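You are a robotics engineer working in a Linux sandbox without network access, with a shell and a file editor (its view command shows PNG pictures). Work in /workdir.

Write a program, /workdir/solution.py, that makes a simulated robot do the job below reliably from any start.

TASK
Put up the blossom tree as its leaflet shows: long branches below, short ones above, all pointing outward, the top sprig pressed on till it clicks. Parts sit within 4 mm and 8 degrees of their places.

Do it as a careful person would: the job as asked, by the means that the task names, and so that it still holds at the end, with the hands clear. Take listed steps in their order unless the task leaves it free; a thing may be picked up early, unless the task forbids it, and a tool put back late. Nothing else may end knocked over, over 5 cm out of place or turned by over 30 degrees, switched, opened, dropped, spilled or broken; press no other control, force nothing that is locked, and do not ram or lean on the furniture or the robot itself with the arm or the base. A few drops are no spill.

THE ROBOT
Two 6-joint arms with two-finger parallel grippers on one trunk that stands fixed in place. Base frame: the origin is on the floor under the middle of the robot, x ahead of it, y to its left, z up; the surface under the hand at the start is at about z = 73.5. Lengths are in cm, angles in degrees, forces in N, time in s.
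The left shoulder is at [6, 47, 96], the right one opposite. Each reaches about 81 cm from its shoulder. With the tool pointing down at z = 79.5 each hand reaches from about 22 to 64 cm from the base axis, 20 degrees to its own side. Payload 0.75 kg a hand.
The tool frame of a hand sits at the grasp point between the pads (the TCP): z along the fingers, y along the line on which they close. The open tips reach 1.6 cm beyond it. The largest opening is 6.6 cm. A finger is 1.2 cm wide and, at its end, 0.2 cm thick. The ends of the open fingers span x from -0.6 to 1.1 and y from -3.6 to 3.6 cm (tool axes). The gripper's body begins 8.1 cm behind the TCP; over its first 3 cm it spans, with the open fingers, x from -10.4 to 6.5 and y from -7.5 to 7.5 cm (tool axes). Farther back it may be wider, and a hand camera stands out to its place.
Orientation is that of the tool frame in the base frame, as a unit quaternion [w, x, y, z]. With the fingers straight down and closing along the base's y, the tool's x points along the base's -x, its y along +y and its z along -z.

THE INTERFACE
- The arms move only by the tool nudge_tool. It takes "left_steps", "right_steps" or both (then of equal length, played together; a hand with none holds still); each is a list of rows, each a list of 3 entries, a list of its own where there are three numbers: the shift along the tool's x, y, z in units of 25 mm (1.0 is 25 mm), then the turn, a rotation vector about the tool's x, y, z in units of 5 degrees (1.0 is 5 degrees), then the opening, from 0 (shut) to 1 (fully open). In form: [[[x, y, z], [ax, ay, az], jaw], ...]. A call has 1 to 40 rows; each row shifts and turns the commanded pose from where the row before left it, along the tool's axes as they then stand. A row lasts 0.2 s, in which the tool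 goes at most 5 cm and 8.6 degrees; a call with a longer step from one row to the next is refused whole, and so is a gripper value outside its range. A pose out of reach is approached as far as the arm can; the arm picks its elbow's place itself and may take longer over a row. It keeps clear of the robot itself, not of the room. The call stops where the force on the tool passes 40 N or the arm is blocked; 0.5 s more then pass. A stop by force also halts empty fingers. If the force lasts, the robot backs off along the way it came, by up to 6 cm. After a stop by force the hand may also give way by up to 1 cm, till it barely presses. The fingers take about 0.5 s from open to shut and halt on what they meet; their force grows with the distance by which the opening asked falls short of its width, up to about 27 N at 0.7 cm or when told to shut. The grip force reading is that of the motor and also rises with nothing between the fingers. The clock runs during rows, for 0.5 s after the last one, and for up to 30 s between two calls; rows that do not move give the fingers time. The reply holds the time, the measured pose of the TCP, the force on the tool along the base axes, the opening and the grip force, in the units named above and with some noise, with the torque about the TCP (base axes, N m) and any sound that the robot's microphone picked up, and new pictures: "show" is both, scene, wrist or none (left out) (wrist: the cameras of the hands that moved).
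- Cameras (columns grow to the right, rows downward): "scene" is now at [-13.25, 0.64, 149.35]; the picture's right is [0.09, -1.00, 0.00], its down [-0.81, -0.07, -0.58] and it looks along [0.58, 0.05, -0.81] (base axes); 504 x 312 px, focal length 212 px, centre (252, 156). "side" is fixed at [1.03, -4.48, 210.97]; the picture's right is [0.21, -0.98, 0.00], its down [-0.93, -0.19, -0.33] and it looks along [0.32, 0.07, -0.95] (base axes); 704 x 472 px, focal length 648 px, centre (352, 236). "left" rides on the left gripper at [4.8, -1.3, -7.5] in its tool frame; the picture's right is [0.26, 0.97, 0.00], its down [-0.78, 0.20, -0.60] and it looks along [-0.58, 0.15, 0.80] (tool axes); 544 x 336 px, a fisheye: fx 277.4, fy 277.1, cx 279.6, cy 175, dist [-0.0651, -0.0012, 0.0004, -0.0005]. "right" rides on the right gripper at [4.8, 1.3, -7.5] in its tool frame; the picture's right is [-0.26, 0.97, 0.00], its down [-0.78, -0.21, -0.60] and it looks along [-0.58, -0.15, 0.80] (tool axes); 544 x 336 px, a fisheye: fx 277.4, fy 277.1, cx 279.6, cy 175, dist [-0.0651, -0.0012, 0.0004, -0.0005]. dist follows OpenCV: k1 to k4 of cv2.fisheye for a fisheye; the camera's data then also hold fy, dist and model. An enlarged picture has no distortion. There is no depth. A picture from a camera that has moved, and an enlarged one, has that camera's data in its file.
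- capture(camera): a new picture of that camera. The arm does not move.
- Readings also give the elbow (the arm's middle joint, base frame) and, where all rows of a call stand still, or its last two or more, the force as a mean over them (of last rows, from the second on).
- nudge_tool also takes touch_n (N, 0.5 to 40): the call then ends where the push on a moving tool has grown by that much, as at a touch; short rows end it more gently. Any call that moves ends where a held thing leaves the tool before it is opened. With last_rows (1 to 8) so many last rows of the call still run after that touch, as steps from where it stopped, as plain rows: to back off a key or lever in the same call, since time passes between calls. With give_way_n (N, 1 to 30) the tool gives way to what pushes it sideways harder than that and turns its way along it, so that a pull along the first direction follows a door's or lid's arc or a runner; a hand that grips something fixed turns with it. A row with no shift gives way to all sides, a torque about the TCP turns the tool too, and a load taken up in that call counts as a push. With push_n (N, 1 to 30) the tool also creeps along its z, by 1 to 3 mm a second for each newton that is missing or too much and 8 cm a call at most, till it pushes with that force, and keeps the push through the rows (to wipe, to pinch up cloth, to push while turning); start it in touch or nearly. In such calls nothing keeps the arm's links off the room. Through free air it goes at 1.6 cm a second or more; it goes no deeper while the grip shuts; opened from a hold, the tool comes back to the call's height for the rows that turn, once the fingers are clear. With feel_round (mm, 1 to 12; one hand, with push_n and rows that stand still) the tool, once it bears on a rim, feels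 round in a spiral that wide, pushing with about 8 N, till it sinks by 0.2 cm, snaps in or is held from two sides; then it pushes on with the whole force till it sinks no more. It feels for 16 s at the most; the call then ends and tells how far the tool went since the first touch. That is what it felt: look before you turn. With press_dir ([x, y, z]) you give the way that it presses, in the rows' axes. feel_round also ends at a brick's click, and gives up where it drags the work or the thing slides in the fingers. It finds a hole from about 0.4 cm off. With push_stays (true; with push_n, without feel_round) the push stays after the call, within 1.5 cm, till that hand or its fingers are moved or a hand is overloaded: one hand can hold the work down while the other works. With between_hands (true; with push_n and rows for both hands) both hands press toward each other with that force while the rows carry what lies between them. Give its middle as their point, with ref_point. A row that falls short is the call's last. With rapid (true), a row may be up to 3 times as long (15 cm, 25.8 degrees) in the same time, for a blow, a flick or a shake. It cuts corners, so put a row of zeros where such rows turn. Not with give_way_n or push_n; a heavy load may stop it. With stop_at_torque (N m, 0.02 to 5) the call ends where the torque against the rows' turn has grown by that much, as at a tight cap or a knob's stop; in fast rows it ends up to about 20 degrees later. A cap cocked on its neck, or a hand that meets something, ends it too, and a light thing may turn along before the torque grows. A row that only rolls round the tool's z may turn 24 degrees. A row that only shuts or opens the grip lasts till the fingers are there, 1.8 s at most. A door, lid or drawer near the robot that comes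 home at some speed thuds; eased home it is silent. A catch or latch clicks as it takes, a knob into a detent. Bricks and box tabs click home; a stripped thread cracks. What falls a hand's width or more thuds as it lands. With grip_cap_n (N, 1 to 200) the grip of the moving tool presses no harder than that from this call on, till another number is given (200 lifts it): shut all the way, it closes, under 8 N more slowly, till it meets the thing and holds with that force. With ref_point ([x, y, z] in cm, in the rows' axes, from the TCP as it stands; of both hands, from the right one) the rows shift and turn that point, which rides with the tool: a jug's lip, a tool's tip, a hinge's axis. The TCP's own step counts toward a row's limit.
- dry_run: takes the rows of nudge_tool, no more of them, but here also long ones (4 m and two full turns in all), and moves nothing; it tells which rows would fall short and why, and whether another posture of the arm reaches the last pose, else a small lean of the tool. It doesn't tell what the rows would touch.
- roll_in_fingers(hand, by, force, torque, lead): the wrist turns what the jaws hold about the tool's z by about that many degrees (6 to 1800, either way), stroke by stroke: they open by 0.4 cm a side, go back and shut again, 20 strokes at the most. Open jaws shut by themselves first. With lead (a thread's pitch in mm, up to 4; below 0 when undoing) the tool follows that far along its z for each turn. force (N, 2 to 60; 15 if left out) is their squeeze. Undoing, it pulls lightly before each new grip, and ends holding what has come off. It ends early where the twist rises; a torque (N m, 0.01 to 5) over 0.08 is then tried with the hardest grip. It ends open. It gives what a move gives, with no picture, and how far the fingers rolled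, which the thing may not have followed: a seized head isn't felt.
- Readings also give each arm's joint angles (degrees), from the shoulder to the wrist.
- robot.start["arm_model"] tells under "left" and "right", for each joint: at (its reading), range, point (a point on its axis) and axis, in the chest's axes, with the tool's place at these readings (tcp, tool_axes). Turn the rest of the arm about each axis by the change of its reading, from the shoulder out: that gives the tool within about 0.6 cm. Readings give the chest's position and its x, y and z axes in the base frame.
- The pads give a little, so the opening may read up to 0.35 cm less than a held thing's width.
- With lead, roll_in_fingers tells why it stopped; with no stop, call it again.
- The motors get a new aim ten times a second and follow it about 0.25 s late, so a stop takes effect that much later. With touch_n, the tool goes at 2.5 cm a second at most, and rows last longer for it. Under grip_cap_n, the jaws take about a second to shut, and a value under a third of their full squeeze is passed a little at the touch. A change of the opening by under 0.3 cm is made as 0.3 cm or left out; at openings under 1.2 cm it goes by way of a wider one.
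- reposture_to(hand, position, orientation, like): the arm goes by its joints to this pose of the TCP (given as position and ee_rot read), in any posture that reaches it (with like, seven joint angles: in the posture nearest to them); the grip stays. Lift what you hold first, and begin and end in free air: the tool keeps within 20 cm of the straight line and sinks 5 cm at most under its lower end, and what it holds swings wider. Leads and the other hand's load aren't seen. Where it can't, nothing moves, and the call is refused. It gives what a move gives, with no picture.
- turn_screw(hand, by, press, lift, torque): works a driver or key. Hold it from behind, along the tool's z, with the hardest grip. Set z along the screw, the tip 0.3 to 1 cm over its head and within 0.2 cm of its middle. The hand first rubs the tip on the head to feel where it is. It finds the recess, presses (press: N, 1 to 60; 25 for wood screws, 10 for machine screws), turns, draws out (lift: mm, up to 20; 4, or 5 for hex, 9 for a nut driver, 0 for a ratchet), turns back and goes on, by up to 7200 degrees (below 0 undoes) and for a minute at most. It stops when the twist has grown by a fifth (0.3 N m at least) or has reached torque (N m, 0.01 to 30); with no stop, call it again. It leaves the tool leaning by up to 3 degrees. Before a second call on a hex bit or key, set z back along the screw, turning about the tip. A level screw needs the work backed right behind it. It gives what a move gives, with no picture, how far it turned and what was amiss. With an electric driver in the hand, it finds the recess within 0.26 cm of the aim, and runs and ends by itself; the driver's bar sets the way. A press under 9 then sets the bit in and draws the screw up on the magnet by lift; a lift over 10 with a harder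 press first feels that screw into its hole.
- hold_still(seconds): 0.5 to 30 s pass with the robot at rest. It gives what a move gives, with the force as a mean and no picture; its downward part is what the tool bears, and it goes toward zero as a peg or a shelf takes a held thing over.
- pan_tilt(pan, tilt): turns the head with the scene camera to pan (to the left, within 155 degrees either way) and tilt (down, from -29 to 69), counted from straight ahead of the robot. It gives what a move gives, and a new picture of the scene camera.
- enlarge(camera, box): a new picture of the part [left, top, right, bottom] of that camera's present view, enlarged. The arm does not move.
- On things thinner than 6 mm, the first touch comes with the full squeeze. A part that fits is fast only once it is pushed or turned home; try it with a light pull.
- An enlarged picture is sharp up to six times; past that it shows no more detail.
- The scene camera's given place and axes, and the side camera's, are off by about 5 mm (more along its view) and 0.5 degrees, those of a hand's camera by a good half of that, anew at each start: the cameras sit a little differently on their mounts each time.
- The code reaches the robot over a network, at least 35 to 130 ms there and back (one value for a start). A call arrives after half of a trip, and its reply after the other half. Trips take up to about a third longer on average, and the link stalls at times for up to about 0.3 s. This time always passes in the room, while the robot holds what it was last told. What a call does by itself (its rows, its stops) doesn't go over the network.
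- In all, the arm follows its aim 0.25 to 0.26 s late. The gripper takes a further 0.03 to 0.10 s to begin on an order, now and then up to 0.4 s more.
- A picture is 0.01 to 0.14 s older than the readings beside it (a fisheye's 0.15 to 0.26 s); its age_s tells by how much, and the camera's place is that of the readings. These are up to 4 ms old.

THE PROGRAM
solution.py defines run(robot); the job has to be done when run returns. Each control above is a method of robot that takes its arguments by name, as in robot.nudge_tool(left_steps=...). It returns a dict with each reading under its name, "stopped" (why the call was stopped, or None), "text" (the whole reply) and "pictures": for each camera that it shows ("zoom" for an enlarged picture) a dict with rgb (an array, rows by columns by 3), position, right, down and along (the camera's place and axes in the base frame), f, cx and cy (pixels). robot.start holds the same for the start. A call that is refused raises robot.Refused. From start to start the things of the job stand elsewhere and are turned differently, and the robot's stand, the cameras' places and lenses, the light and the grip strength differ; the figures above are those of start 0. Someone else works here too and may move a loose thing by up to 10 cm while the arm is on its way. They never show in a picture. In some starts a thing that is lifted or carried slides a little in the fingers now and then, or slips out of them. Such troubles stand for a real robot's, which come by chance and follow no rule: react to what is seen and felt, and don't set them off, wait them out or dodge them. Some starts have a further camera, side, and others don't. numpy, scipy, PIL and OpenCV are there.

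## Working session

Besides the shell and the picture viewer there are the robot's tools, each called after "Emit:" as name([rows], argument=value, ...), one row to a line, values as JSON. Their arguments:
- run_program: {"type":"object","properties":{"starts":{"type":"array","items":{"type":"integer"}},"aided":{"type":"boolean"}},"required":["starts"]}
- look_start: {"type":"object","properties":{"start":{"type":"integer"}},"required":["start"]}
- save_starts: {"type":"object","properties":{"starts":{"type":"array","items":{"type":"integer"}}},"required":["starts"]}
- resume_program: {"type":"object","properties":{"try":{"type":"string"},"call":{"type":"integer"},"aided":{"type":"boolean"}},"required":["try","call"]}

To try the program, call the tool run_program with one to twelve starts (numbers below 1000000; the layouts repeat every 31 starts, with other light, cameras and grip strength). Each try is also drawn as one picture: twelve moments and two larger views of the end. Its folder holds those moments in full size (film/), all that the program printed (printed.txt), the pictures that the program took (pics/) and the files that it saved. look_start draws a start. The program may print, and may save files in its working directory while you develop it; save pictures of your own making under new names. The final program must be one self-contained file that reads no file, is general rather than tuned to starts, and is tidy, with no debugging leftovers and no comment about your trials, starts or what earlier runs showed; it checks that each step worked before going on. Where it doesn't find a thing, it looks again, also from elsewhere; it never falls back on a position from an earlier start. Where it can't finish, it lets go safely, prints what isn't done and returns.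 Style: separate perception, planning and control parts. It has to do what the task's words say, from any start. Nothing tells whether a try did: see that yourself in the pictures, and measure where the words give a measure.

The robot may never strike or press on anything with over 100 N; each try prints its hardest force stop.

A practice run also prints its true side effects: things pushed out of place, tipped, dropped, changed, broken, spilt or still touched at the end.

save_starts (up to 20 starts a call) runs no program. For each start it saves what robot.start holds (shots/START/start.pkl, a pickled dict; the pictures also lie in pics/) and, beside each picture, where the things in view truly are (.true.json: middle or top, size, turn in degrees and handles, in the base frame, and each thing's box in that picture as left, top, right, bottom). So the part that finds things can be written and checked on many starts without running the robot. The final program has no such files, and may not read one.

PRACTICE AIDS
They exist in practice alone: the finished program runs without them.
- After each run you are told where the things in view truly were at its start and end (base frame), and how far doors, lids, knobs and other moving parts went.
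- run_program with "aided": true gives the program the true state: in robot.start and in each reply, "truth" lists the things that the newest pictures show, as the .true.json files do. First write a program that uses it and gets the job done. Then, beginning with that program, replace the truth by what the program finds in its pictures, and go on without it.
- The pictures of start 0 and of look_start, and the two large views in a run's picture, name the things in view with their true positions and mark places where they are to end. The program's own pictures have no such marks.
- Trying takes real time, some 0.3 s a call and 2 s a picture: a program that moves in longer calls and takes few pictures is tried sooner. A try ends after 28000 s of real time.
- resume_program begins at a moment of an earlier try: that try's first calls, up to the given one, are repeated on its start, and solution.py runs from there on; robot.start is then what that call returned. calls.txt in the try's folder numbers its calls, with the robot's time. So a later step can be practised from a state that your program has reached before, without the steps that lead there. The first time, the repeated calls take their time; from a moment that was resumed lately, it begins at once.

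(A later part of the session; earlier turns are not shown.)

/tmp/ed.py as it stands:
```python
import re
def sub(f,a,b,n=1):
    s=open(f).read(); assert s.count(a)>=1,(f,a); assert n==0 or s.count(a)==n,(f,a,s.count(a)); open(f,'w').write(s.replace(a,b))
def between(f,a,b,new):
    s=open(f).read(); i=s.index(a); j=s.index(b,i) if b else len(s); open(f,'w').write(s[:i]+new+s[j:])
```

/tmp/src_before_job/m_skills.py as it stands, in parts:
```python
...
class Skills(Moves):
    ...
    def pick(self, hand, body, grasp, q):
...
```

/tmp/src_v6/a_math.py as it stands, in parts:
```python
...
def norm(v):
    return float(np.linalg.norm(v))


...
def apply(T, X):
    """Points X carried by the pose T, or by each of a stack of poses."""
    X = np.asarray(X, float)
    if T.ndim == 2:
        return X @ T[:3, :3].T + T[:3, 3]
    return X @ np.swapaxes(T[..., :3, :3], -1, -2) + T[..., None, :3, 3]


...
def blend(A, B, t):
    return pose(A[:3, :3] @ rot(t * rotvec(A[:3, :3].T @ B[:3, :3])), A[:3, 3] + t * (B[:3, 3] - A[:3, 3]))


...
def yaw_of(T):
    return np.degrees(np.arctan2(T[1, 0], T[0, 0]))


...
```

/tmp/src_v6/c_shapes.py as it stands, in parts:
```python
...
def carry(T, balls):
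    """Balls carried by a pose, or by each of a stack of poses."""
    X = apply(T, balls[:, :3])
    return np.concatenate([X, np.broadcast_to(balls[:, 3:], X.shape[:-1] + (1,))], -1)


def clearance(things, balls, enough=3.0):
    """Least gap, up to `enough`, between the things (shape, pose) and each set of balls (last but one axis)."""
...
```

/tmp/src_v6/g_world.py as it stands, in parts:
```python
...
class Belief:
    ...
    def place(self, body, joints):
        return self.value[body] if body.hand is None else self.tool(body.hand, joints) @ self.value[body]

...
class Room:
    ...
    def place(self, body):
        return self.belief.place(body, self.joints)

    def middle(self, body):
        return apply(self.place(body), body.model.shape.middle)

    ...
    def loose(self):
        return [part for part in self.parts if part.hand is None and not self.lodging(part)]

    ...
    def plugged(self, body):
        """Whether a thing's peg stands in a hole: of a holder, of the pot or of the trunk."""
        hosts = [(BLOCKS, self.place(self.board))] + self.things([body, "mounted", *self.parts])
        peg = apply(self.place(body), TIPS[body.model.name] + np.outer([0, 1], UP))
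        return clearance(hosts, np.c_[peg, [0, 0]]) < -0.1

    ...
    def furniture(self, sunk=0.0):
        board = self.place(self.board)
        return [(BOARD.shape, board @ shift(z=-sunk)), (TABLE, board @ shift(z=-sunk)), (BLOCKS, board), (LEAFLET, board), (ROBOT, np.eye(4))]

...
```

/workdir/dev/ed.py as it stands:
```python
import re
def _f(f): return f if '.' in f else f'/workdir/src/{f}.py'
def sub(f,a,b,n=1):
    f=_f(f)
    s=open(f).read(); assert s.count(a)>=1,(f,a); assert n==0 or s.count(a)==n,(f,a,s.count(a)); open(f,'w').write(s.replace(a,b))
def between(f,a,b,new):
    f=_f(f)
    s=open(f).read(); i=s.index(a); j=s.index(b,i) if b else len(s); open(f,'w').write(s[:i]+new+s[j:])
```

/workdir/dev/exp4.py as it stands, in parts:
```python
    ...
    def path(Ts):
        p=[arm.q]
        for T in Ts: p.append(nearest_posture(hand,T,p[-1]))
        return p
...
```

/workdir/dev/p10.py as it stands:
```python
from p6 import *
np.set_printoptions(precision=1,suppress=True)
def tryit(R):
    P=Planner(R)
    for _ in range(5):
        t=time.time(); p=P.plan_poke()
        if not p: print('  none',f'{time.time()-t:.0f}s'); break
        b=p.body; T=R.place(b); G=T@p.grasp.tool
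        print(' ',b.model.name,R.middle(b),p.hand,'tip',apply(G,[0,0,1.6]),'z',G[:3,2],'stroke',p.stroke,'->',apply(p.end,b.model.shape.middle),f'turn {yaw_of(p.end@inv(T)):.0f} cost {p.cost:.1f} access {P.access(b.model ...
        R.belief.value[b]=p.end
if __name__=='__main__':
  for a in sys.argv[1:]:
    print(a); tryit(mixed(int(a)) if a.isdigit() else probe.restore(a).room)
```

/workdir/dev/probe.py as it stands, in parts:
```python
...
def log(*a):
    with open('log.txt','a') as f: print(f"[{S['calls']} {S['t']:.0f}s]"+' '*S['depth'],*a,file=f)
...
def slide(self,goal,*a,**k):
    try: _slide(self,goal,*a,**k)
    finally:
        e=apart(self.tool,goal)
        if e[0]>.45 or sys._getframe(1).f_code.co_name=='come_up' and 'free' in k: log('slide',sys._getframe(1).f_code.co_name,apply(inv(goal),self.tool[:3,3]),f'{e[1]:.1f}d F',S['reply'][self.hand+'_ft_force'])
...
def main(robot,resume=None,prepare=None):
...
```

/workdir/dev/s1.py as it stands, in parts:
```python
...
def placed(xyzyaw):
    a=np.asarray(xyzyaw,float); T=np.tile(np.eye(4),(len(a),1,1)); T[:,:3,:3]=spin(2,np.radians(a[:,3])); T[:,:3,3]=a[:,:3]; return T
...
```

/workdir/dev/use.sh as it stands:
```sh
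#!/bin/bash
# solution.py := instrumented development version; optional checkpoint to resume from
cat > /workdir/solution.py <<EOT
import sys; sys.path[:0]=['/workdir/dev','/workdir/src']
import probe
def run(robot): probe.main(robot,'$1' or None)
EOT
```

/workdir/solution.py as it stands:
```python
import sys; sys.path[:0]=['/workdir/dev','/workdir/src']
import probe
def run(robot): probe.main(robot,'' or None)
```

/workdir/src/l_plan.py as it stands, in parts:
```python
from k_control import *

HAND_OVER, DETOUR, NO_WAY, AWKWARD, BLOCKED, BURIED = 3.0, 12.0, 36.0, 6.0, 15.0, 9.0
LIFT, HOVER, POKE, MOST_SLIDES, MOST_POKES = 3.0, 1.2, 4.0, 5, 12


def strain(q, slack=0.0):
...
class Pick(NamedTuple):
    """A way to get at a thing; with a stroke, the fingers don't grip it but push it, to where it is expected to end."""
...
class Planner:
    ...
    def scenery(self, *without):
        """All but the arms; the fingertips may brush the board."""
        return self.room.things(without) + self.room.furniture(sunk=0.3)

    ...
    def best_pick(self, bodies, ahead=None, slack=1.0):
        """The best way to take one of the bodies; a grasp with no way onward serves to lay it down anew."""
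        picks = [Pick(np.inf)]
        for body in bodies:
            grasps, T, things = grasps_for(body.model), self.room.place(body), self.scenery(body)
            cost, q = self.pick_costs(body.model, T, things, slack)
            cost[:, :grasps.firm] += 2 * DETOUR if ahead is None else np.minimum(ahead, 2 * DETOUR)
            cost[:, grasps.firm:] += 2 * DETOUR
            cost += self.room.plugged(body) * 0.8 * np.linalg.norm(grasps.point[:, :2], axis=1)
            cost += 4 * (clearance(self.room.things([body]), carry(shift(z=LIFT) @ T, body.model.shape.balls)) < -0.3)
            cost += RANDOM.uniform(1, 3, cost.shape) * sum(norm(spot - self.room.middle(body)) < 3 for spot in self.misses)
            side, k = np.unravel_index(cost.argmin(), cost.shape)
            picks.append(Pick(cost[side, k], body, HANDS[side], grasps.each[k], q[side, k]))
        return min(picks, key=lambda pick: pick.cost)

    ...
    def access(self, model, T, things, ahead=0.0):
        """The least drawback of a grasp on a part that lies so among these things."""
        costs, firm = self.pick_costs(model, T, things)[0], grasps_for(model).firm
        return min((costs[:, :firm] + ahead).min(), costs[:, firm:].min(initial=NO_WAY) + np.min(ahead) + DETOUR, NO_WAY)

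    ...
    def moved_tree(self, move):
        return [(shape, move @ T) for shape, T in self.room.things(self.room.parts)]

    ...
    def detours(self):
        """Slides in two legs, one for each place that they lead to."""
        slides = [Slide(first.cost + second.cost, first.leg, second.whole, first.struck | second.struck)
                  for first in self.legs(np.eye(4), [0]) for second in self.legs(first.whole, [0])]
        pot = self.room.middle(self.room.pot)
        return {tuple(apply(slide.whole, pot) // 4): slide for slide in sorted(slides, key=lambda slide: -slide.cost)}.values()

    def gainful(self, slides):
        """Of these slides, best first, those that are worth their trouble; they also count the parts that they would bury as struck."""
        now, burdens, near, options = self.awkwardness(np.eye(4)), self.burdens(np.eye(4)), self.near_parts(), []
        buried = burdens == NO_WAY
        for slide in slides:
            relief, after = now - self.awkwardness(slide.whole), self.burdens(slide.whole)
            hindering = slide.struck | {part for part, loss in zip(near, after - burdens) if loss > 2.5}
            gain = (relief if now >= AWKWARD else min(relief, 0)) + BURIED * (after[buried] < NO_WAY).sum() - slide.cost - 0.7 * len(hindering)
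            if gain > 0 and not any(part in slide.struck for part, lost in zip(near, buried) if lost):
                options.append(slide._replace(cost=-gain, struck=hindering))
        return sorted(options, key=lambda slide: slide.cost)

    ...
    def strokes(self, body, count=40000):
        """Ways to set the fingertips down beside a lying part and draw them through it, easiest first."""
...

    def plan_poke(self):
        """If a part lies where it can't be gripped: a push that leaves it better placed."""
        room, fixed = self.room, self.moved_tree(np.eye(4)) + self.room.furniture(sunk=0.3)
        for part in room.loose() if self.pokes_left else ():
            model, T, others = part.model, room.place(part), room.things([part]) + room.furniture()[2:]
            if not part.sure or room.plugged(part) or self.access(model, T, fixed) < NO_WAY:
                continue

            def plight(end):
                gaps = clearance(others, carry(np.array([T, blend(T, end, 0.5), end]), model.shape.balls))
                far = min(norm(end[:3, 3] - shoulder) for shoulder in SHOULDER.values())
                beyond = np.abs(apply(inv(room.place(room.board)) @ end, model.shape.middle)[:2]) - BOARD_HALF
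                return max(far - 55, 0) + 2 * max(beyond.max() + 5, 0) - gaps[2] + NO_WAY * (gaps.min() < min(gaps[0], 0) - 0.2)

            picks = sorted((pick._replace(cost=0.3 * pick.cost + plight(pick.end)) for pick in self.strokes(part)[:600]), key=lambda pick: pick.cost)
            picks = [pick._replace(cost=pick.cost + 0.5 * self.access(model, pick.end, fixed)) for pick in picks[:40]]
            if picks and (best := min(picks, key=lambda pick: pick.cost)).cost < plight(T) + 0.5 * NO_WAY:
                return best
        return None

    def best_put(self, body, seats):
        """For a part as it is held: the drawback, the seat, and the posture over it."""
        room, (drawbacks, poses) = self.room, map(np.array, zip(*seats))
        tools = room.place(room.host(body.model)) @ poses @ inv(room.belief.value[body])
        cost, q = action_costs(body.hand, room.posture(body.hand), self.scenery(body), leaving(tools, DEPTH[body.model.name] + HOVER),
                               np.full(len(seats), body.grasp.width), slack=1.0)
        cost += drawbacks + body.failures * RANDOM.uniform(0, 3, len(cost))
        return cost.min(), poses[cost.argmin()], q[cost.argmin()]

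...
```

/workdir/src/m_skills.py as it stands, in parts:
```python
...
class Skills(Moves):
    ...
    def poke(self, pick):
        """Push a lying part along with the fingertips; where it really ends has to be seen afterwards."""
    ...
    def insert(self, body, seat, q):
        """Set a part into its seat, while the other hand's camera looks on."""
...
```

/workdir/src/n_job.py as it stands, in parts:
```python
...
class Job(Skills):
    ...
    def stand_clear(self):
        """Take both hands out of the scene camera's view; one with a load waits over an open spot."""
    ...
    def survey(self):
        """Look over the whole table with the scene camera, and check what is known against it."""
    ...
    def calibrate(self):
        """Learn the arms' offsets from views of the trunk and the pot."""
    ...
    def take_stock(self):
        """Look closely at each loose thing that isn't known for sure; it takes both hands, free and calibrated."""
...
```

```bash
cd /workdir && cat > /tmp/e5.py <<'EOF'
import sys; sys.path.insert(0,'/workdir/dev')
from ed import *
between('l_plan','    def plan_poke(self):','    def best_put(self, body, seats):','''    def plight(self, part, end):
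        """Drawback of pushing a part to a pose: for being far off, near the board's edge or near other things, and for running into them."""
        room, start, shape = self.room, self.room.place(part), part.model.shape
        gaps = clearance(room.things([part]) + room.furniture()[2:], carry(np.array([start, blend(start, end, 0.5), end]), shape.balls))
        far = min(norm(end[:3, 3] - shoulder) for shoulder in SHOULDER.values())
        beyond = (np.abs(apply(inv(room.place(room.board)) @ end, shape.middle)[:2]) - BOARD_HALF).max()
        return max(far - 55, 0) + 2 * max(beyond + 5, 0) - gaps[2] + NO_WAY * (gaps.min() < min(gaps[0], 0) - 0.2)

    def best_poke(self, part, things):
        picks = [pick._replace(cost=0.3 * pick.cost + self.plight(part, pick.end)) for pick in self.strokes(part)[:600]]
        picks = [pick._replace(cost=pick.cost + 0.5 * self.access(part.model, pick.end, things)) for pick in sorted(picks, key=COST)[:40]]
        return min(picks, key=COST, default=Pick(np.inf))

    def plan_poke(self):
        """If a part lies where it can't be gripped: a push that leaves it better placed."""
        room, things = self.room, self.moved_tree(np.eye(4)) + self.room.furniture(sunk=0.3)
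        for part in room.loose() if self.pokes_left else ():
            if part.sure and not room.plugged(part) and self.access(part.model, room.place(part), things) == NO_WAY:
                if (pick := self.best_poke(part, things)).cost < self.plight(part, room.place(part)) + 0.5 * NO_WAY:
                    return pick
        return None

''')
sub('l_plan','key=lambda pick: pick.cost','key=COST',0)
sub('l_plan','sorted(options, key=lambda slide: slide.cost)','sorted(options, key=COST)')
sub('l_plan','sorted(slides, key=lambda slide: -slide.cost)','sorted(slides, key=COST, reverse=True)')
sub('l_plan','MOST_POKES = 3.0, 1.2, 4.0, 5, 12\n','MOST_POKES = 3.0, 1.2, 4.0, 5, 12\nCOST = attrgetter("cost")\n')
sub('l_plan','from k_control import *\n','from operator import attrgetter\nfrom k_control import *\n')
EOF
dev/py /tmp/e5.py; dev/py dev/p10.py runs/029_start101/ck/465.pkl; dev/use.sh /workdir/runs/029_start101/ck/465.pkl
```

```text
runs/029_start101/ck/465.pkl
  sprig [ 54.4 -13.7  75.4] right tip [ 51.6 -17.1  75.4] z [-0.1  0.7 -0.7] stroke [6.9 1.2 0. ] -> [ 56.8 -14.5  75.4] turn 43 cost 8.0 access 3.6 1s
  none 0s
```

Emit:
resume_program(try="029_start101", call=465)

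```text
start 101: the program ran to its end; ended at 901 s after 64 calls; force stops 0; side effects: none; picture: runs/030_start101/film.png
truly, at the start (base frame, cm): blue glazed pot middle [48.8, 1.6, 77.1], turned 136.0 degrees; tree trunk middle [34.2, 1.2, 82.9], turned -88.0 degrees; long branch middle [31.6, 21.1, 78.8], turned 92.0 degrees; long branch middle [40.8, 21.3, 78.8], turned 92.0 degrees; long branch middle [50.0, 21.6, 78.8], turned 92.0 degrees; long branch middle [64.8, 7.7, 76.0], turned -111.0 degrees; short branch middle [35.6, -18.7, 76.4], turned 13.0 degrees; short branch middle [34.6, -24.4, 75.5], turned 133.0 degrees; short branch middle [46.4, -14.7, 76.2], turned 143.0 degrees; top sprig middle [59.4, -18.4, 75.5], turned 12.0 degrees; blossom tree work board middle [57.7, 1.9, 75.4], turned -88.0 degrees
truly, at the end (base frame, cm): blue glazed pot middle [48.8, 1.6, 77.1], turned 136.0 degrees; tree trunk middle [48.8, 1.6, 85.0], turned 46.0 degrees; long branch middle [38.3, 1.4, 86.4], turned -179.0 degrees; long branch middle [59.2, 1.9, 86.6], turned 1.0 degrees; long branch middle [48.5, 12.1, 87.2], turned 91.0 degrees; long branch middle [49.0, -8.8, 87.4], turned -89.0 degrees; short branch middle [43.4, 4.2, 92.3], turned 156.0 degrees; short branch middle [53.0, 5.8, 91.5], turned 46.0 degrees; short branch middle [51.2, -3.8, 91.9], turned -64.0 degrees; top sprig middle [48.5, 1.7, 95.8], turned 159.0 degrees
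DONE
off 0.00/0.0 0.00/0.0 0.00/0.0 0.00/0.0 0.00/0.0 0.00/0.0 0.00/0.0 0.00/0.0 cpu 14 wall 113
```

```bash
cd /workdir && head -40 runs/030_start101/log.txt | cut -c1-150; cat > dev/t_poke.py <<'EOF'
# pokes every lying part twice before building
import probe
from probe import *
def prepare(J):
    R,P=J.room,J.planner
    J.survey(); J.calibrate(); J.take_stock()
    for k in range(8):
        try:
            lying=sorted([b for b in R.loose() if b.sure and not R.plugged(b)],key=lambda b:(b.model.name!='sprig',R.middle(b)[1]))
            b=lying[(k//2 if k<4 else k)%len(lying)]; before=R.place(b)
            pick=P.best_poke(b,P.scenery(b))
            if not pick.body: log('POKE none'); continue
            J.poke(pick); J.take_stock()
            n=min((x for x in R.loose() if x.model is b.model),key=lambda x:norm(R.middle(x)-apply(pick.end,b.model.shape.middle)))
            m=b.model.shape.middle
            log('POKE',b.model.name,'planned',(apply(pick.end,m)-apply(before,m))[:2].round(1),round(yaw_of(pick.end@inv(before))),'got',(R.middle(n)-apply(before,m))[:2].round(1),round(yaw_of(R.place(n)@inv(before))),n.sure,f'access {P.access(b.model,pick.end,P.scenery(n)):.1f} {P.access(b.model,R.place(n),P.scenery(n)):.1f}')
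        except Setback: J.stand_clear(); J.survey(); J.take_stock()
EOF
cat > solution.py <<'EOF'
import sys; sys.path[:0]=['/workdir/dev','/workdir/src']
import probe,t_poke
def run(robot): probe.main(robot,None,t_poke.prepare)
EOF
```

```text
[465 0s] stand_clear
[465 0s]  retreat left
[465 0s]  retreat right
[465 0s]  park left
[465 0s]  park right
[465 0s] survey
[472 801s]  obs s:po 70/80 -> pot 0.05cm 0.1d 
[472 801s]  obs s:tr 54/85 -> trunk 0.03cm 0.2d 
[472 801s]  parts  sure 1 of 1
[472 801s] ---- step sprig cpu 2
[472 801s] poke sprig right site0 cost 9.2
[474 811s]  obs r:sp 11/11 -> sprig 0.08cm 0.3d 
[476 814s]  settle 0.24 0.3d -> 0.11 0.7d in 1
[477 816s]  slide come_up [-0.04  0.02  0.02] 0.2d F [-11.4, -5.3, 3.4]
[479 822s]  slide poke [0.14 0.11 0.51] 0.5d F [11.3, 3.3, -3.6]
[479 822s] ---- step sprig cpu 6
[479 822s] inspect sprig
[483 829s]  parts sp[ 54 -17]/92 sure 1 of 1
[483 829s] seats [0. 0. 0. 0.]
[483 829s] pick_up sprig right site0 cost 7.0
[485 836s]  obs r:sp 10/11 -> sprig 0.06cm 0.5d 
[487 840s]  settle 0.20 0.5d -> 0.15 0.3d in 1
[488 842s]  slide come_up [ 0.14  0.08 -0.2 ] 0.2d F [-9.9, -4.5, 3.3]
[489 846s]  shut right 1.59 9.8
[490 847s]  measure sprig
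[492 847s]   obs r:sp 9/10 s:sp 5/5 -> sprig 0.17cm 2.3d 
[492 847s] ---- step sprig cpu 9
[492 847s] seats [0. 0. 0. 0.]
[492 847s] best_put 4.2
[492 847s] takes inf
[492 847s] insert sprig  [ 49  30  96   2 -20  -3]
[498 865s]  obs l:sp 5/5 r:sp 7/9 s:sp 2/2 l:tr 47/57 r:tr 27/34 s:tr 14/18 -> sprig 0.11cm 0.4d  trunk 0.04cm 0.2d 
[498 865s]  offset [-0.08  0.04  2.23] [ 0.   0.  -0.2] F [-3.1, -2.9, 1.6]
[498 865s]  enter sprig 
[502 868s]   obs l:sp 5/6 r:sp 9/10 s:sp 2/2 l:tr 47/56 r:tr 28/37 s:tr 13/18 -> sprig 0.01cm 0.1d  trunk 0.01cm 0.1d 
[502 868s]   offset [-0.12 -0.    1.76] [-0.1 -0.1 -0.3] F [-0.2, 0.8, 2.1]
[507 877s]   settle 0.14 0.4d -> 0.15 0.3d in 4
[511 879s]   obs l:sp 6/6 r:sp 5/8 s:sp 3/3 l:tr 42/53 r:tr 26/32 s:tr 11/16 -> sprig 0.02cm 0.5d  trunk 0.00cm 0.1d 
[511 879s]   offset [-0.    0.07  0.48] [ 0.4  0.  -0.2] F [0.5, 1.0, 2.8]
[511 879s]  fix sprig 
```

Emit:
run_program(starts=[105,106,107,108])

```text
start 105: the program ran to its end; ended at 40 s after 18 calls; force stops 0; side effects: none; picture: runs/031_start105/film.png
truly, at the start (base frame, cm): blue glazed pot middle [48.5, 0.8, 77.1], turned 91.0 degrees; tree trunk middle [32.8, -0.5, 82.7], turned 69.0 degrees; long branch middle [33.5, 32.6, 75.1], turned -149.0 degrees; long branch middle [39.7, 14.1, 78.8], turned 90.0 degrees; long branch middle [48.9, 14.2, 78.8], turned 90.0 degrees; long branch middle [58.1, 14.3, 78.8], turned 90.0 degrees; short branch middle [50.2, -19.5, 76.0], turned -46.0 degrees; short branch middle [44.0, -13.4, 76.4], turned 13.0 degrees; short branch middle [51.6, -39.9, 75.1], turned -55.0 degrees; top sprig middle [62.3, -17.1, 75.5], turned 93.0 degrees; blossom tree work board middle [56.2, -5.7, 75.4], turned -90.0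 degrees
truly, at the end (base frame, cm): blue glazed pot middle [48.5, 0.8, 77.1], turned 91.0 degrees; tree trunk middle [36.0, 2.6, 78.9], turned -97.0 degrees; long branch middle [33.5, 32.6, 75.1], turned -149.0 degrees; long branch middle [39.7, 14.1, 78.8], turned 90.0 degrees; long branch middle [48.9, 14.2, 78.8], turned 90.0 degrees; long branch middle [58.1, 14.3, 78.8], turned 90.0 degrees; short branch middle [50.2, -19.5, 76.0], turned -46.0 degrees; short branch middle [44.0, -13.4, 76.4], turned 13.0 degrees; short branch middle [51.6, -39.9, 75.1], turned -55.0 degrees; top sprig middle [62.3, -17.1, 75.5], turned 93.0 degrees
Giving up the trunk is not where it was
Not mounted: trunk, long, long, long, long, short, short, short, sprig
off  cpu 10 wall 38

start 106: the program ran to its end; ended at 1729 s after 878 calls; force stops 0; side effects: none; picture: runs/031_start106/film.png
truly, at the start (base frame, cm): blue glazed pot middle [60.2, -7.2, 77.1], turned -3.0 degrees; tree trunk middle [41.0, -5.9, 82.7], turned -159.0 degrees; long branch middle [33.1, 19.9, 75.4], turned -119.0 degrees; long branch middle [42.4, 25.6, 75.3], turned 69.0 degrees; long branch middle [53.6, 7.1, 75.9], turned 97.0 degrees; long branch middle [63.9, 25.0, 75.8], turned 125.0 degrees; short branch middle [36.6, -24.6, 76.4], turned 86.0 degrees; short branch middle [43.8, -20.6, 78.7], turned -88.0 degrees; short branch middle [52.3, -20.4, 78.7], turned -88.0 degrees; top sprig middle [38.4, 5.0, 75.5], turned 92.0 degrees; blossom tree work board middle [59.9, -1.5, 75.4], turned -88.0 degrees
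truly, at the end (base frame, cm): blue glazed pot middle [57.1, -8.1, 77.1], turned 22.0 degrees; tree trunk middle [57.1, -8.1, 85.0], turned 112.0 degrees; long branch middle [38.1, -12.9, 76.0], turned -62.0 degrees; long branch middle [47.5, -4.0, 87.2], turned 157.0 degrees; long branch middle [61.3, 1.5, 86.6], turned 67.0 degrees; long branch middle [53.0, -17.7, 86.4], turned -113.0 degrees; short branch middle [55.2, -2.4, 91.5], turned 112.0 degrees; short branch middle [52.5, -11.9, 92.3], turned -138.0 degrees; short branch middle [63.1, -8.2, 91.9], turned 2.0 degrees; top sprig middle [57.4, -8.0, 95.8], turned 23.0 degrees
truly, parts that move: red gift box left front ear turns from 90 (shut) to 0 (open) degrees: -0 at the start, -0 to -0 on the way, -0 at the end; red gift box front wall turns from 90 (shut) to 0 (open) degrees: 0 at the start, 0 to 0 on the way, 0 at the end; red gift box right front ear turns from 90 (shut) to 0 (open) degrees: -0 at the start, -0 to -0 on the way, -0 at the end
Setback: the short does not go in.
Setback: the trunk is not where it was.
Setback: the trunk has moved.
Setback: the tree is not where it was slid to.
Setback: the tree is not where it was slid to.
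DONE
off 0.00/0.0 0.00/0.0 0.00/0.0 0.00/0.0 0.00/0.0 0.00/0.0 0.00/0.0 0.00/0.0 cpu 351 wall 1959

start 107: the program ran to its end; ended at 1114 s after 622 calls; force stops 0; side effects: none; picture: runs/031_start107/film.png
truly, at the start (base frame, cm): blue glazed pot middle [50.6, 6.6, 77.1], turned 75.0 degrees; tree trunk middle [34.1, -3.3, 82.7], turned -8.0 degrees; long branch middle [30.9, 21.5, 76.5], turned 77.0 degrees; long branch middle [40.4, 23.8, 78.8], turned 88.0 degrees; long branch middle [49.6, 23.4, 78.8], turned 88.0 degrees; long branch middle [60.6, 30.3, 75.4], turned 42.0 degrees; short branch middle [33.8, -19.2, 76.4], turned 125.0 degrees; short branch middle [39.2, 8.4, 76.4], turned 115.0 degrees; short branch middle [50.2, -36.5, 75.0], turned 17.0 degrees; top sprig middle [52.1, -14.6, 75.5], turned -37.0 degrees; blossom tree work board middle [56.0, 3.2, 75.4], turned -92.0 degrees
truly, at the end (base frame, cm): blue glazed pot middle [50.6, 6.6, 77.1], turned 75.0 degrees; tree trunk middle [50.6, 6.6, 85.0], turned 74.0 degrees; long branch middle [59.7, 11.7, 86.6], turned 29.0 degrees; long branch middle [55.8, -2.5, 87.4], turned -61.0 degrees; long branch middle [45.5, 15.6, 87.2], turned 119.0 degrees; long branch middle [41.5, 1.4, 86.4], turned -151.0 degrees; short branch middle [55.3, 2.9, 91.9], turned -36.0 degrees; short branch middle [52.4, 12.2, 91.5], turned 74.0 degrees; short branch middle [44.6, 6.3, 92.3], turned -176.0 degrees; top sprig middle [50.4, 6.7, 95.8], turned 155.0 degrees
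Setback: the left arm stopped: stopped in row 4 (left hand): the held thing left the tool; the commanded pose is now the measured one.
Setback: the left arm can't reach that far.
Setback: the left arm can't reach that far.
DONE
off 0.00/0.0 0.00/0.0 0.00/0.0 0.00/0.0 0.00/0.0 0.00/0.0 0.00/0.0 0.00/0.0 cpu 171 wall 1201

start 108: the program ran to its end; ended at 210 s after 91 calls; force stops 0; side effects: none; picture: runs/031_start108/film.png
truly, at the start (base frame, cm): blue glazed pot middle [53.8, -0.9, 77.1], turned -90.0 degrees; tree trunk middle [40.6, -6.4, 82.7], turned -4.0 degrees; long branch middle [34.4, 19.0, 78.8], turned 90.0 degrees; long branch middle [43.6, 19.0, 78.8], turned 90.0 degrees; long branch middle [52.8, 19.0, 78.8], turned 90.0 degrees; long branch middle [67.1, 32.6, 75.1], turned -56.0 degrees; short branch middle [50.0, -33.4, 74.9], turned 168.0 degrees; short branch middle [41.4, -34.3, 75.5], turned 100.0 degrees; short branch middle [31.4, -0.3, 75.9], turned 131.0 degrees; top sprig middle [60.3, -12.9, 75.5], turned 79.0 degrees; blossom tree work board middle [59.8, -1.0, 75.4], turned -90.0 degrees
truly, at the end (base frame, cm): blue glazed pot middle [53.8, -0.9, 77.1], turned -90.0 degrees; tree trunk middle [40.6, -6.4, 82.7], turned -4.0 degrees; long branch middle [34.4, 19.0, 78.8], turned 90.0 degrees; long branch middle [43.6, 19.0, 78.8], turned 90.0 degrees; long branch middle [52.8, 19.0, 78.8], turned 90.0 degrees; long branch middle [67.1, 32.6, 75.1], turned -56.0 degrees; short branch middle [50.0, -33.4, 74.9], turned 168.0 degrees; short branch middle [41.4, -34.3, 75.5], turned 100.0 degrees; short branch middle [31.4, -0.3, 75.9], turned 131.0 degrees; top sprig middle [61.2, -23.2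, 75.5], turned 126.0 degrees; blossom tree work board middle [59.8, -1.0, 75.4], turned -90.0 degrees; blossom tree leaflet middle [79.7, -1.0, 87.7], turned -90.0 degrees
truly, parts that move: red gift box right front ear turns from 90 (shut) to 0 (open) degrees: -0 at the start, -0 to -0 on the way, -0 at the end; red gift box front wall turns from 90 (shut) to 0 (open) degrees: 0 at the start, 0 to 0 on the way, 0 at the end
ValueError('min() iterable argument is empty')
off  cpu 51 wall 190
```

```bash
cd /workdir && grep -h "POKE" runs/031_*/log.txt | cut -c1-150; echo; cat runs/031_start105/log.txt | cut -c1-140; grep -n "SETBACK\|pick_up\|slide_tree\|lay_down\|hand_over\|insert\|heard\|poke \|force \|push_in\|revisit" runs/031_start106/log.txt | tail -64 | cut -c1-130
```

```text
[79 181s] POKE sprig planned [2.8 0.8] -29 got [2.7 0.6] -53 True access 0.6 0.6
[89 207s] POKE sprig planned [-2.8  0.3] 44 got [-2.6 -1.2] -44 True access 0.5 0.6
[99 237s] POKE short planned [-1.6 -0. ] -43 got [7.2 3.9] -5 True access 0.2 0.4
[110 271s] POKE long planned [-0.4 -1.7] -29 got [ 0.6 -1.9] -9 True access 0.5 0.7
[120 297s] POKE long planned [-1.1 -3.4] -15 got [-3.3 -1. ] -45 True access 0.2 1.8
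[131 322s] POKE sprig planned [2.3 1.7] -32 got [3.7 1. ] -19 True access 0.4 0.5
[141 347s] POKE long planned [-3.1 -2.5] -3 got [-3.4 -3.3] -1 True access 0.6 0.8
[156 392s] POKE long planned [-1.1  0.3] 27 got [-2.1 -0.1] 21 True access 0.1 0.1
[83 191s] POKE sprig planned [-1.8 -3.5] -9 got [-3.  -3.8] -56 True access 0.4 0.2
[108 246s] POKE short planned [-0.1  3.7] -22 got [1.3 2.9] -13 True access 0.6 0.6
[118 280s] POKE short planned [1.6 3.3] -26 got [1.7 2.5] -9 True access 0.6 0.6
[128 304s] POKE long planned [3.5 1.7] -5 got [5.1 2.3] -13 True access 0.6 0.4
[139 333s] POKE long planned [-2.2 -2.7] -17 got [-2.8 -1.8] -29 True access 0.5 1.0
[149 357s] POKE sprig planned [-3.9 -0.3] -7 got [-3.9  1.3] -25 True access 0.4 0.3
[159 386s] POKE short planned [-0.9  3.6] 26 got [-1.5  4.3] 30 True access 0.6 0.6
[80 181s] POKE sprig planned [ 0.1 -3.7] 18 got [ 0.5 -4.3] 25 True access 0.6 0.4

[0 0s] anchor left [0. 0. 0. 0. 0. 0.]
[2 4s] anchor right [0. 0. 0. 0. 0. 0.]
[4 8s] survey
[11 10s]  obs s:po 99/116 -> pot 0.10cm 0.1d 
[11 10s]  obs s:tr 119/136 -> trunk 0.11cm 0.0d 
[11 10s]  parts lo[33 33]/54? sh[ 44 -13]/127? sh[ 50 -19]/86? lo[40 14]/7? lo[58 15]/3? sh[ 51 -39]/97? lo[49 14]/3? sp[ 62 -17]/95? sure 0
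[13 22s] obs l:tr 134/145 -> trunk 0.09cm 0.0d 
[15 27s] obs l:tr 13/148 -> trunk LOST
[15 27s] obs l:tr 15/148 -> trunk LOST
[17 35s] obs l:tr 14/133 -> trunk LOST
[17 35s] obs l:tr 13/133 -> trunk LOST
[17 35s] SETBACK the trunk is not where it was
[17 35s] retreat left
[17 35s] park left
[18 40s] retreat right
[18 40s] park right
122:[177 432s] insert trunk  [ 48  45  59 117 -48  83]
137:[199 460s] slide_tree trunk right site3 cost 4.5 
142:[206 497s]  slide slide_tree [-0.39 -0.29  0.14] 1.1d F [12.8, 8.1, -4.6]
143:[207 499s]  slide slide_tree [-0.38 -0.44  0.11] 1.3d F [12.3, 6.5, -4.7]
147:[212 503s] pick_up short right site0 cost 24.8
156:[225 524s] lay_down short
158:[230 541s]  slide lay_down [ 0.36  0.23 -0.17] 0.7d F [-2.8, -4.9, 7.2]
164:[236 551s] pick_up long left site3 cost 3.0
175:[246 580s] insert long  [  36   61   45 -106  -21   -6]
198:[281 618s] pick_up long left site0 cost 4.5
210:[290 632s] hand_over long site3 [ 31  26 113 -92 -30 -92] [ 65  45  89  51 -37  36]
219:[302 650s] insert long  [ 23  46  94 -26 -55  96]
234:[326 681s] pick_up long left site0 cost 4.6
245:[334 696s] hand_over long site3 [ 53  28  85 -16  56 117] [  41   41   89  -87  -47 -107]
254:[347 724s] insert long  [ 44  33  80  -4  25 -79]
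270:[372 758s] pick_up long left site2 cost 12.5
281:[380 771s] hand_over long site1 [32 51 62 50 89 12] [  46   29   91   51   32 -100]
291:[392 787s] hand_over long site3 [ 60  45  94 154  42 -51] [ 31  47  58  31 103  18]
301:[404 806s] insert long  [ 60  61  48 -91  22  19]
318:[425 837s] pick_up short right site2 cost 3.3
328:[434 853s] insert short  [  46   35   81   99  -23 -150]
344:[460 895s] pick_up short right site2 cost 3.7
356:[472 910s] insert short  [  37   50   36  -14   68 -121]
362:[484 939s]   force right [12.4, 10.1, 2.0] settle
363:[486 942s]   force right [13.1, 9.5, 1.9] settle
364:[487 944s]   force right [12.9, 10.2, 0.4] settle
372:[499 955s]   force right [13.2, 10.7, 0.2] settle
373:[500 957s]   force right [13.5, 10.5, 0.2] settle
380:[510 965s]   force right [13.3, 10.5, 1.4] settle
381:[511 966s]   force right [13.0, 10.8, 0.5] settle
382:[512 968s]   force right [13.2, 11.6, 1.2] settle
392:[524 980s]   force right [12.5, 10.2, 1.6] settle
396:[529 984s]  SETBACK the short does not go in
408:[541 999s] lay_down short
453:[627 1247s] slide_tree trunk right site0 cost 7.4 
456:[629 1265s]  SETBACK the trunk is not where it was
468:[638 1275s] pick_up sprig left site0 cost 24.9
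475:[646 1297s] lay_down sprig
480:[656 1313s] slide_tree trunk right site0 cost 8.0 
482:[658 1327s]  SETBACK the trunk has moved
493:[667 1337s] pick_up long right site3 cost 32.3
502:[682 1387s] lay_down long
507:[692 1407s] slide_tree trunk right site0 cost 7.7 
512:[698 1431s]  force right [15.8, 5.1, -1.2] follow
513:[698 1431s]  slide slide_tree [-0.41 -1.54 -0.77] 2.2d F [15.8, 5.1, -1.2]
514:[699 1433s]  slide slide_tree [-0.24 -2.65 -1.19] 3.4d F [15.2, 2.4, -2.2]
517:[704 1437s]  SETBACK the tree is not where it was slid to
528:[712 1444s] slide_tree trunk right site0 cost 8.3 
533:[720 1470s]  slide slide_tree [ 0.44  1.4  -0.93] 2.2d F [13.3, 3.5, 0.4]
534:[721 1472s]  slide slide_tree [ 0.27  2.21 -1.34] 3.2d F [13.1, 3.7, 0.7]
538:[726 1476s]  SETBACK the tree is not where it was slid to
550:[734 1483s] pick_up short right site2 cost 3.4
560:[742 1498s] insert short  [ 21  54  45  64  59 -18]
576:[765 1534s] pick_up short right site2 cost 12.6
589:[778 1577s] hand_over short site1 [ 48  27  90  22  40 113] [ 48  20 104  47  25 -63]
599:[791 1598s] hand_over short site0 [ 44  17  92  17  51 -61] [ 43  27 105 -60 -49  31]
608:[804 1620s] insert short  [35 50 33  5 83 -8]
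614:[818 1644s]   force right [12.5, 10.3, 2.0] settle
615:[819 1646s]   force right [13.0, 9.7, 1.8] settle
617:[820 1647s]   force right [13.0, 9.2, 2.2] follow
626:[829 1654s] pick_up sprig left site0 cost 3.9
637:[837 1668s] insert sprig  [ 44  55  37  22  33 153]
646:[850 1696s]   force left [-13.0, 9.6, -0.7] follow
652:[861 1710s]   !! nudge_tool None heard: snap
```

```bash
cd /workdir && grep -n -A32 "def check_tree" src/j_eyes.py; grep -n -A22 "def presence" src/j_eyes.py
```

```text
161:    def check_tree(self, views):
162-        """Strike off the mounted parts that the colours show to be gone."""
163-        room = self.room
164-        for index, seat in list(room.mounted.items()):
165-            del room.mounted[index]
166-            part = room.add(PLACES[index][0], room.place(room.trunk) @ seat, IN_SEAT)
167-            if self.presence(views, part) > -2:
168-                room.mounted[index] = seat
169-            room.forget(part)
170-
171-    def find_board(self, view):
172-        t, (x, y) = np.linspace(-1, 1, 14), BOARD_HALF
173-        rim = np.r_[np.c_[np.full(14, -x), y * t], np.c_[25 * t - 6, np.full(14, y)], np.c_[25 * t - 6, np.full(14, -y)]]
174-        outward = np.repeat([[-1, 0], [0, 1], [0, -1]], 14, 0)
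175-        X = np.r_[np.c_[rim - outward, np.zeros(len(rim))], np.c_[rim + 1.2 * outward, np.full(len(rim), TABLE_TOP - BOARD_TOP)]]
176-        poses = upright(grid(np.arange(46, 76, 0.7), np.arange(-22, 16, 0.7), [BOARD_TOP], np.arange(-7.5, 8, 1.5)))
177-        contrast = view.blurred(view.layer("board") - view.layer("table") - view.layer("bark"), 0.7)
178-        seen = view.read(contrast[None], 0, view.pixel(apply(inv(self.room.belief.camera(view)) @ poses, X)))
179-        score = seen[:, :len(rim)].mean(1) - seen[:, len(rim):].mean(1)
180-        if score.max() > 0.6:
181-            board, T = self.room.board, poses[score.argmax()]
182-            self.room.belief.put(board, T, spread([1, 1, 0.02], [0.02, 0.02, 1]))
183-            self.room.belief, _ = self.room.belief.trace([(view, board, None)], {board: T}, (1, 0.6, 0.3, 0.2))
184-
185-    def field(self, heights):
186-        """Points of a grid over the board and the table round it, outside the leaflet."""
187-        X = grid(np.arange(-37, 22, 0.5), np.arange(-48, 45, 0.5), heights)
188-        return apply(self.room.place(self.room.board), X[(X[:, 0] < 10) | (np.abs(X[:, 1]) > 21)])
189-
190-    def resting(self, model, turns, spot, eye):
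191-        """Poses that rest on the board with the model's coloured part where the eye sees the spot."""
192-        T, balls, heart = turns.copy(), carry(turns, model.shape.balls), apply(turns, [model.heart])[:, 0]
193-        height = BOARD_TOP - 0.2 - (balls[..., 2] - balls[..., 3]).min(-1) + heart[:, 2]
156:    def presence(self, views, body, paint=None):
157-        """How much of the body (cm2) the colours show where it is thought to be, less what they show to be otherwise."""
158-        self.clear_known(views, [body])
159-        return agreement(body.model, self.shots(views), self.room.place(body)[None], 0.15, paint)[0] if views else 0.0
160-
161-    def check_tree(self, views):
162-        """Strike off the mounted parts that the colours show to be gone."""
163-        room = self.room
164-        for index, seat in list(room.mounted.items()):
165-            del room.mounted[index]
166-            part = room.add(PLACES[index][0], room.place(room.trunk) @ seat, IN_SEAT)
167-            if self.presence(views, part) > -2:
168-                room.mounted[index] = seat
169-            room.forget(part)
170-
171-    def find_board(self, view):
172-        t, (x, y) = np.linspace(-1, 1, 14), BOARD_HALF
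173-        rim = np.r_[np.c_[np.full(14, -x), y * t], np.c_[25 * t - 6, np.full(14, y)], np.c_[25 * t - 6, np.full(14, -y)]]
174-        outward = np.repeat([[-1, 0], [0, 1], [0, -1]], 14, 0)
175-        X = np.r_[np.c_[rim - outward, np.zeros(len(rim))], np.c_[rim + 1.2 * outward, np.full(len(rim), TABLE_TOP - BOARD_TOP)]]
176-        poses = upright(grid(np.arange(46, 76, 0.7), np.arange(-22, 16, 0.7), [BOARD_TOP], np.arange(-7.5, 8, 1.5)))
177-        contrast = view.blurred(view.layer("board") - view.layer("table") - view.layer("bark"), 0.7)
178-        seen = view.read(contrast[None], 0, view.pixel(apply(inv(self.room.belief.camera(view)) @ poses, X)))
```

```bash
cd /workdir && sed -n '300,317p;396,548p' runs/031_start106/log.txt | grep -v "retreat\|park \|seats\|stand_clear\|settle" | cut -c1-165
```

```text
[404 806s] takes 9.7
[404 806s] insert long  [ 60  61  48 -91  22  19]
[410 825s]  obs l:lo 16/19 r:lo 16/19 s:lo 2/2 l:tr 29/33 r:tr 66/84 s:tr 22/27 -> long 0.16cm 0.4d  trunk 0.04cm 0.0d 
[410 825s]  offset [-0.12 -0.06  2.87] [-0.4 -0.4 -0.2] F [-4.7, 7.9, 3.1]
[410 825s]  enter long 
[414 827s]   obs l:lo 16/19 r:lo 16/18 s:lo 2/2 l:tr 30/35 r:tr 67/86 s:tr 26/32 -> long 0.03cm 0.2d  trunk 0.03cm 0.1d 
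[414 827s]   offset [-0.11 -0.06  2.73] [-0.1  0.1  0.1] F [-3.2, 6.4, 3.6]
[419 831s]   obs l:lo 14/16 r:lo 13/14 s:lo 2/2 l:tr 28/43 r:tr 62/75 s:tr 37/46 -> long 0.02cm 0.2d  trunk 0.01cm 0.6d 
[419 831s]   offset [-0.02 -0.02  1.1 ] [-0.1  0.2  0.3] F [-4.9, 5.2, 4.1]
[419 831s]  fix long 
[422 837s]   slide let_go [ 0.15 -0.55 -0.04] 0.8d F [5.3, -10.0, -5.2]
[425 837s]   obs l:tr 33/45 r:tr 64/82 s:tr 61/73 -> trunk 0.02cm 1.1d 
[425 837s]   obs l:lo 16/18 r:lo 15/16 s:lo 13/14 -> long 0.18cm 2.1d 
[425 837s]   offset [-0.04  0.01  0.05] [ 1.   1.8 -0.4] F None
[425 837s] ---- step short cpu 168
[529 984s]  SETBACK the short does not go in
[530 986s]  shut right 0.9 31.5
[532 992s]  anchor right [ 0.18 -0.22 -0.52 -0.17  0.57  0.36]
[534 998s] survey
[541 999s]  obs s:po 30/35 -> pot 0.07cm 0.1d 
[541 999s]  obs s:tr 59/85 -> trunk 0.01cm 0.1d 
[541 999s]  parts sh[ 36 -11]/43? sure 2 of 3
[541 999s] ---- step long cpu 185
[541 999s] lay_down short
[545 1014s]  obs r:sh 1/2 s:sh 0/0 -> short LOST
[545 1014s]  obs r:sh 1/2 s:sh 0/0 -> short LOST
[548 1019s] ---- step long cpu 188
[548 1019s] inspect short
[552 1025s]  parts sh[ 36 -26]/87 sure 3 of 3
[552 1025s] search ['long']
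[554 1032s]  parts  sure 3 of 3
[556 1034s]  parts lo[ 47 -20]/150? sure 3 of 4
[556 1034s]  inspect long
[560 1043s]   parts  sure 3 of 4
[560 1043s]  inspect long
[564 1052s]   parts  sure 3 of 3
[566 1061s]  parts sp[ 72 -12]/95? sure 3 of 4
[566 1061s]  inspect sprig
[570 1070s]   parts lo[ 74 -13]/115? sp[ 72 -12]/95? sure 3 of 5
[570 1070s]  inspect long
[572 1082s]   anchor right [-0.04  0.19 -0.27 -0.48  0.03  0.48]
[575 1087s]   parts sp[ 74 -15]/119? sp[ 72 -12]/95? sure 3 of 6
[575 1087s]  inspect sprig
[579 1103s]   parts sp[ 72 -12]/95? sure 3 of 5
[579 1103s]  inspect long
[583 1114s]   parts  sure 3 of 4
[585 1120s]  parts lo[ 44 -21]/57? lo[ 48 -21]/74? lo[ 40 -20]/97? sp[ 72 -12]/95? sure 3 of 7
[585 1120s]  inspect long
[590 1138s]   parts lo[ 53 -20]/84? sure 3 of 5
[590 1138s]  inspect long
[594 1146s]   parts lo[ 53 -15]/16? sure 3 of 5
[594 1146s]  inspect long
[598 1159s]   parts lo[ 52 -17]/13? sure 3 of 5
[598 1159s]  inspect long
[602 1171s]   parts lo[ 53 -17]/2 sure 4 of 5
[602 1171s]  inspect sprig
[607 1189s]   parts lo[ 68 -12]/40? sp[ 72 -12]/95? sure 4 of 6
[607 1189s]  inspect sprig
[611 1205s]   parts lo[ 67 -13]/42? sp[ 72 -12]/95? sure 4 of 6
[611 1205s]  inspect long
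[615 1214s]   parts sp[ 72 -12]/95? lo[ 67 -13]/42? sure 4 of 7
[615 1214s]  inspect long
[619 1226s]   parts sp[ 72 -12]/95? sure 4 of 6
[619 1226s]  inspect long
[623 1236s]   parts sp[ 72 -12]/95? lo[ 67 -14]/5 sure 5 of 6
[623 1236s]  inspect sprig
[627 1247s]   parts  sure 5 of 5
[627 1247s] ---- step long cpu 262
[627 1247s] slide_tree trunk right site0 cost 7.4 
[629 1265s]  obs r:tr 32/101 -> trunk LOST
[629 1265s]  obs r:tr 35/112 -> trunk LOST
[629 1265s]  SETBACK the trunk is not where it was
[631 1274s] survey
[638 1275s]  obs s:po 23/87 -> pot LOST
[638 1275s]  obs s:po 39/91 -> pot LOST
[638 1275s]  obs s:tr 68/99 -> trunk 1.73cm 15.5d 
[638 1275s]  parts  sure 4 of 4
[638 1275s] ---- step short cpu 278
[638 1275s] pick_up sprig left site0 cost 24.9
[640 1288s]  obs l:sp 12/13 -> sprig 0.05cm 0.3d 
[642 1292s]  slide come_up [ 0.01  0.02 -0.06] 0.2d F [-5.3, 6.3, 2.2]
[643 1295s]  shut left 1.65 9.4
[644 1297s]  measure sprig
[646 1297s]   obs l:sp 7/8 s:sp 5/7 -> sprig 0.04cm 1.9d 
[646 1297s] lay_down sprig
[649 1303s]  obs l:sp 7/8 s:sp 6/7 -> sprig 0.04cm 0.7d 
[652 1308s] ---- step short cpu 287
[652 1308s] inspect sprig
[656 1313s]  parts sp[49 21]/92 sure 4 of 4
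[656 1313s] slide_tree trunk right site0 cost 8.0 
[658 1327s]  obs r:tr 49/56 -> trunk 0.71cm 0.2d 
[658 1327s]  SETBACK the trunk has moved
[660 1336s] survey
[667 1337s]  obs s:po 54/84 -> pot 1.83cm 16.7d 
[667 1337s]  obs s:tr 68/92 -> trunk 0.45cm 0.3d 
[667 1337s]  parts  sure 4 of 4
[667 1337s] ---- step short cpu 298
[667 1337s] pick_up long right site3 cost 32.3
[669 1348s]  obs r:lo 14/18 -> long 0.36cm 0.8d 
[673 1355s]  slide come_up [-0.09  0.04  0.01] 0.3d F [-11.6, -6.4, -0.3]
[674 1358s]  shut right 0.95 11.9
[674 1358s]  draw_out long
[680 1387s]   shut right 0.9 31.6
[680 1387s]   measure long
[682 1387s]    obs r:lo 8/16 s:lo 12/17 -> long 0.14cm 4.4d 
[682 1387s] lay_down long
[685 1396s]  obs r:lo 17/18 s:lo 17/20 -> long 0.20cm 2.7d 
[688 1401s] ---- step short cpu 309
[688 1401s] inspect long
[692 1407s]  parts lo[ 38 -13]/53 sure 4 of 4
[692 1407s] slide_tree trunk right site0 cost 7.7 
[694 1423s]  obs r:tr 88/107 -> trunk 0.16cm 0.6d 
[696 1426s]  slide come_up [-0.01  0.03 -0.05] 0.3d F [-7.8, -4.8, 0.4]
[697 1428s]  shut right 2.16 30.7
[698 1431s]  force right [15.8, 5.1, -1.2] follow
[698 1431s]  slide slide_tree [-0.41 -1.54 -0.77] 2.2d F [15.8, 5.1, -1.2]
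[699 1433s]  slide slide_tree [-0.24 -2.65 -1.19] 3.4d F [15.2, 2.4, -2.2]
[704 1437s]  obs r:tr 89/121 s:tr 36/102 r:po 5/39 s:po 7/62 -> trunk 1.78cm 31.1d  pot LOST
[704 1437s]  obs r:tr 90/121 s:tr 38/102 r:po 4/34 s:po 11/61 -> trunk 1.78cm 31.1d  pot LOST
[704 1437s]  SETBACK the tree is not where it was slid to
[705 1443s] survey
[712 1444s]  obs s:po 70/89 -> pot 0.46cm 3.9d 
[712 1444s]  obs s:tr 65/94 -> trunk 0.18cm 0.2d 
[712 1444s]  parts  sure 4 of 4
[712 1444s] ---- step short cpu 322
[712 1444s] slide_tree trunk right site0 cost 8.3 
[714 1458s]  obs r:tr 50/61 -> trunk 0.10cm 0.4d 
[718 1465s]  slide come_up [-0.2  -0.13  0.1 ] 0.3d F [-11.4, -5.3, 0.5]
[719 1466s]  shut right 2.13 31.3
[720 1470s]  slide slide_tree [ 0.44  1.4  -0.93] 2.2d F [13.3, 3.5, 0.4]
[721 1472s]  slide slide_tree [ 0.27  2.21 -1.34] 3.2d F [13.1, 3.7, 0.7]
[724 1476s]  slide let_go [-0.27 -0.42  0.29] 0.4d F [7.0, 3.8, -2.5]
[726 1476s]  obs r:tr 81/101 s:tr 41/104 r:po 10/64 s:po 44/80 -> trunk 2.74cm 23.9d  pot LOST
[726 1476s]  obs r:tr 81/101 s:tr 41/104 r:po 31/62 s:po 34/81 -> trunk 2.74cm 23.9d  pot LOST
[726 1476s]  SETBACK the tree is not where it was slid to
[727 1482s] survey
[734 1483s]  obs s:po 69/90 -> pot 0.36cm 4.8d 
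[734 1483s]  obs s:tr 68/100 -> trunk 0.19cm 0.6d 
[734 1483s]  parts  sure 4 of 4
[734 1483s] ---- step short cpu 333
```

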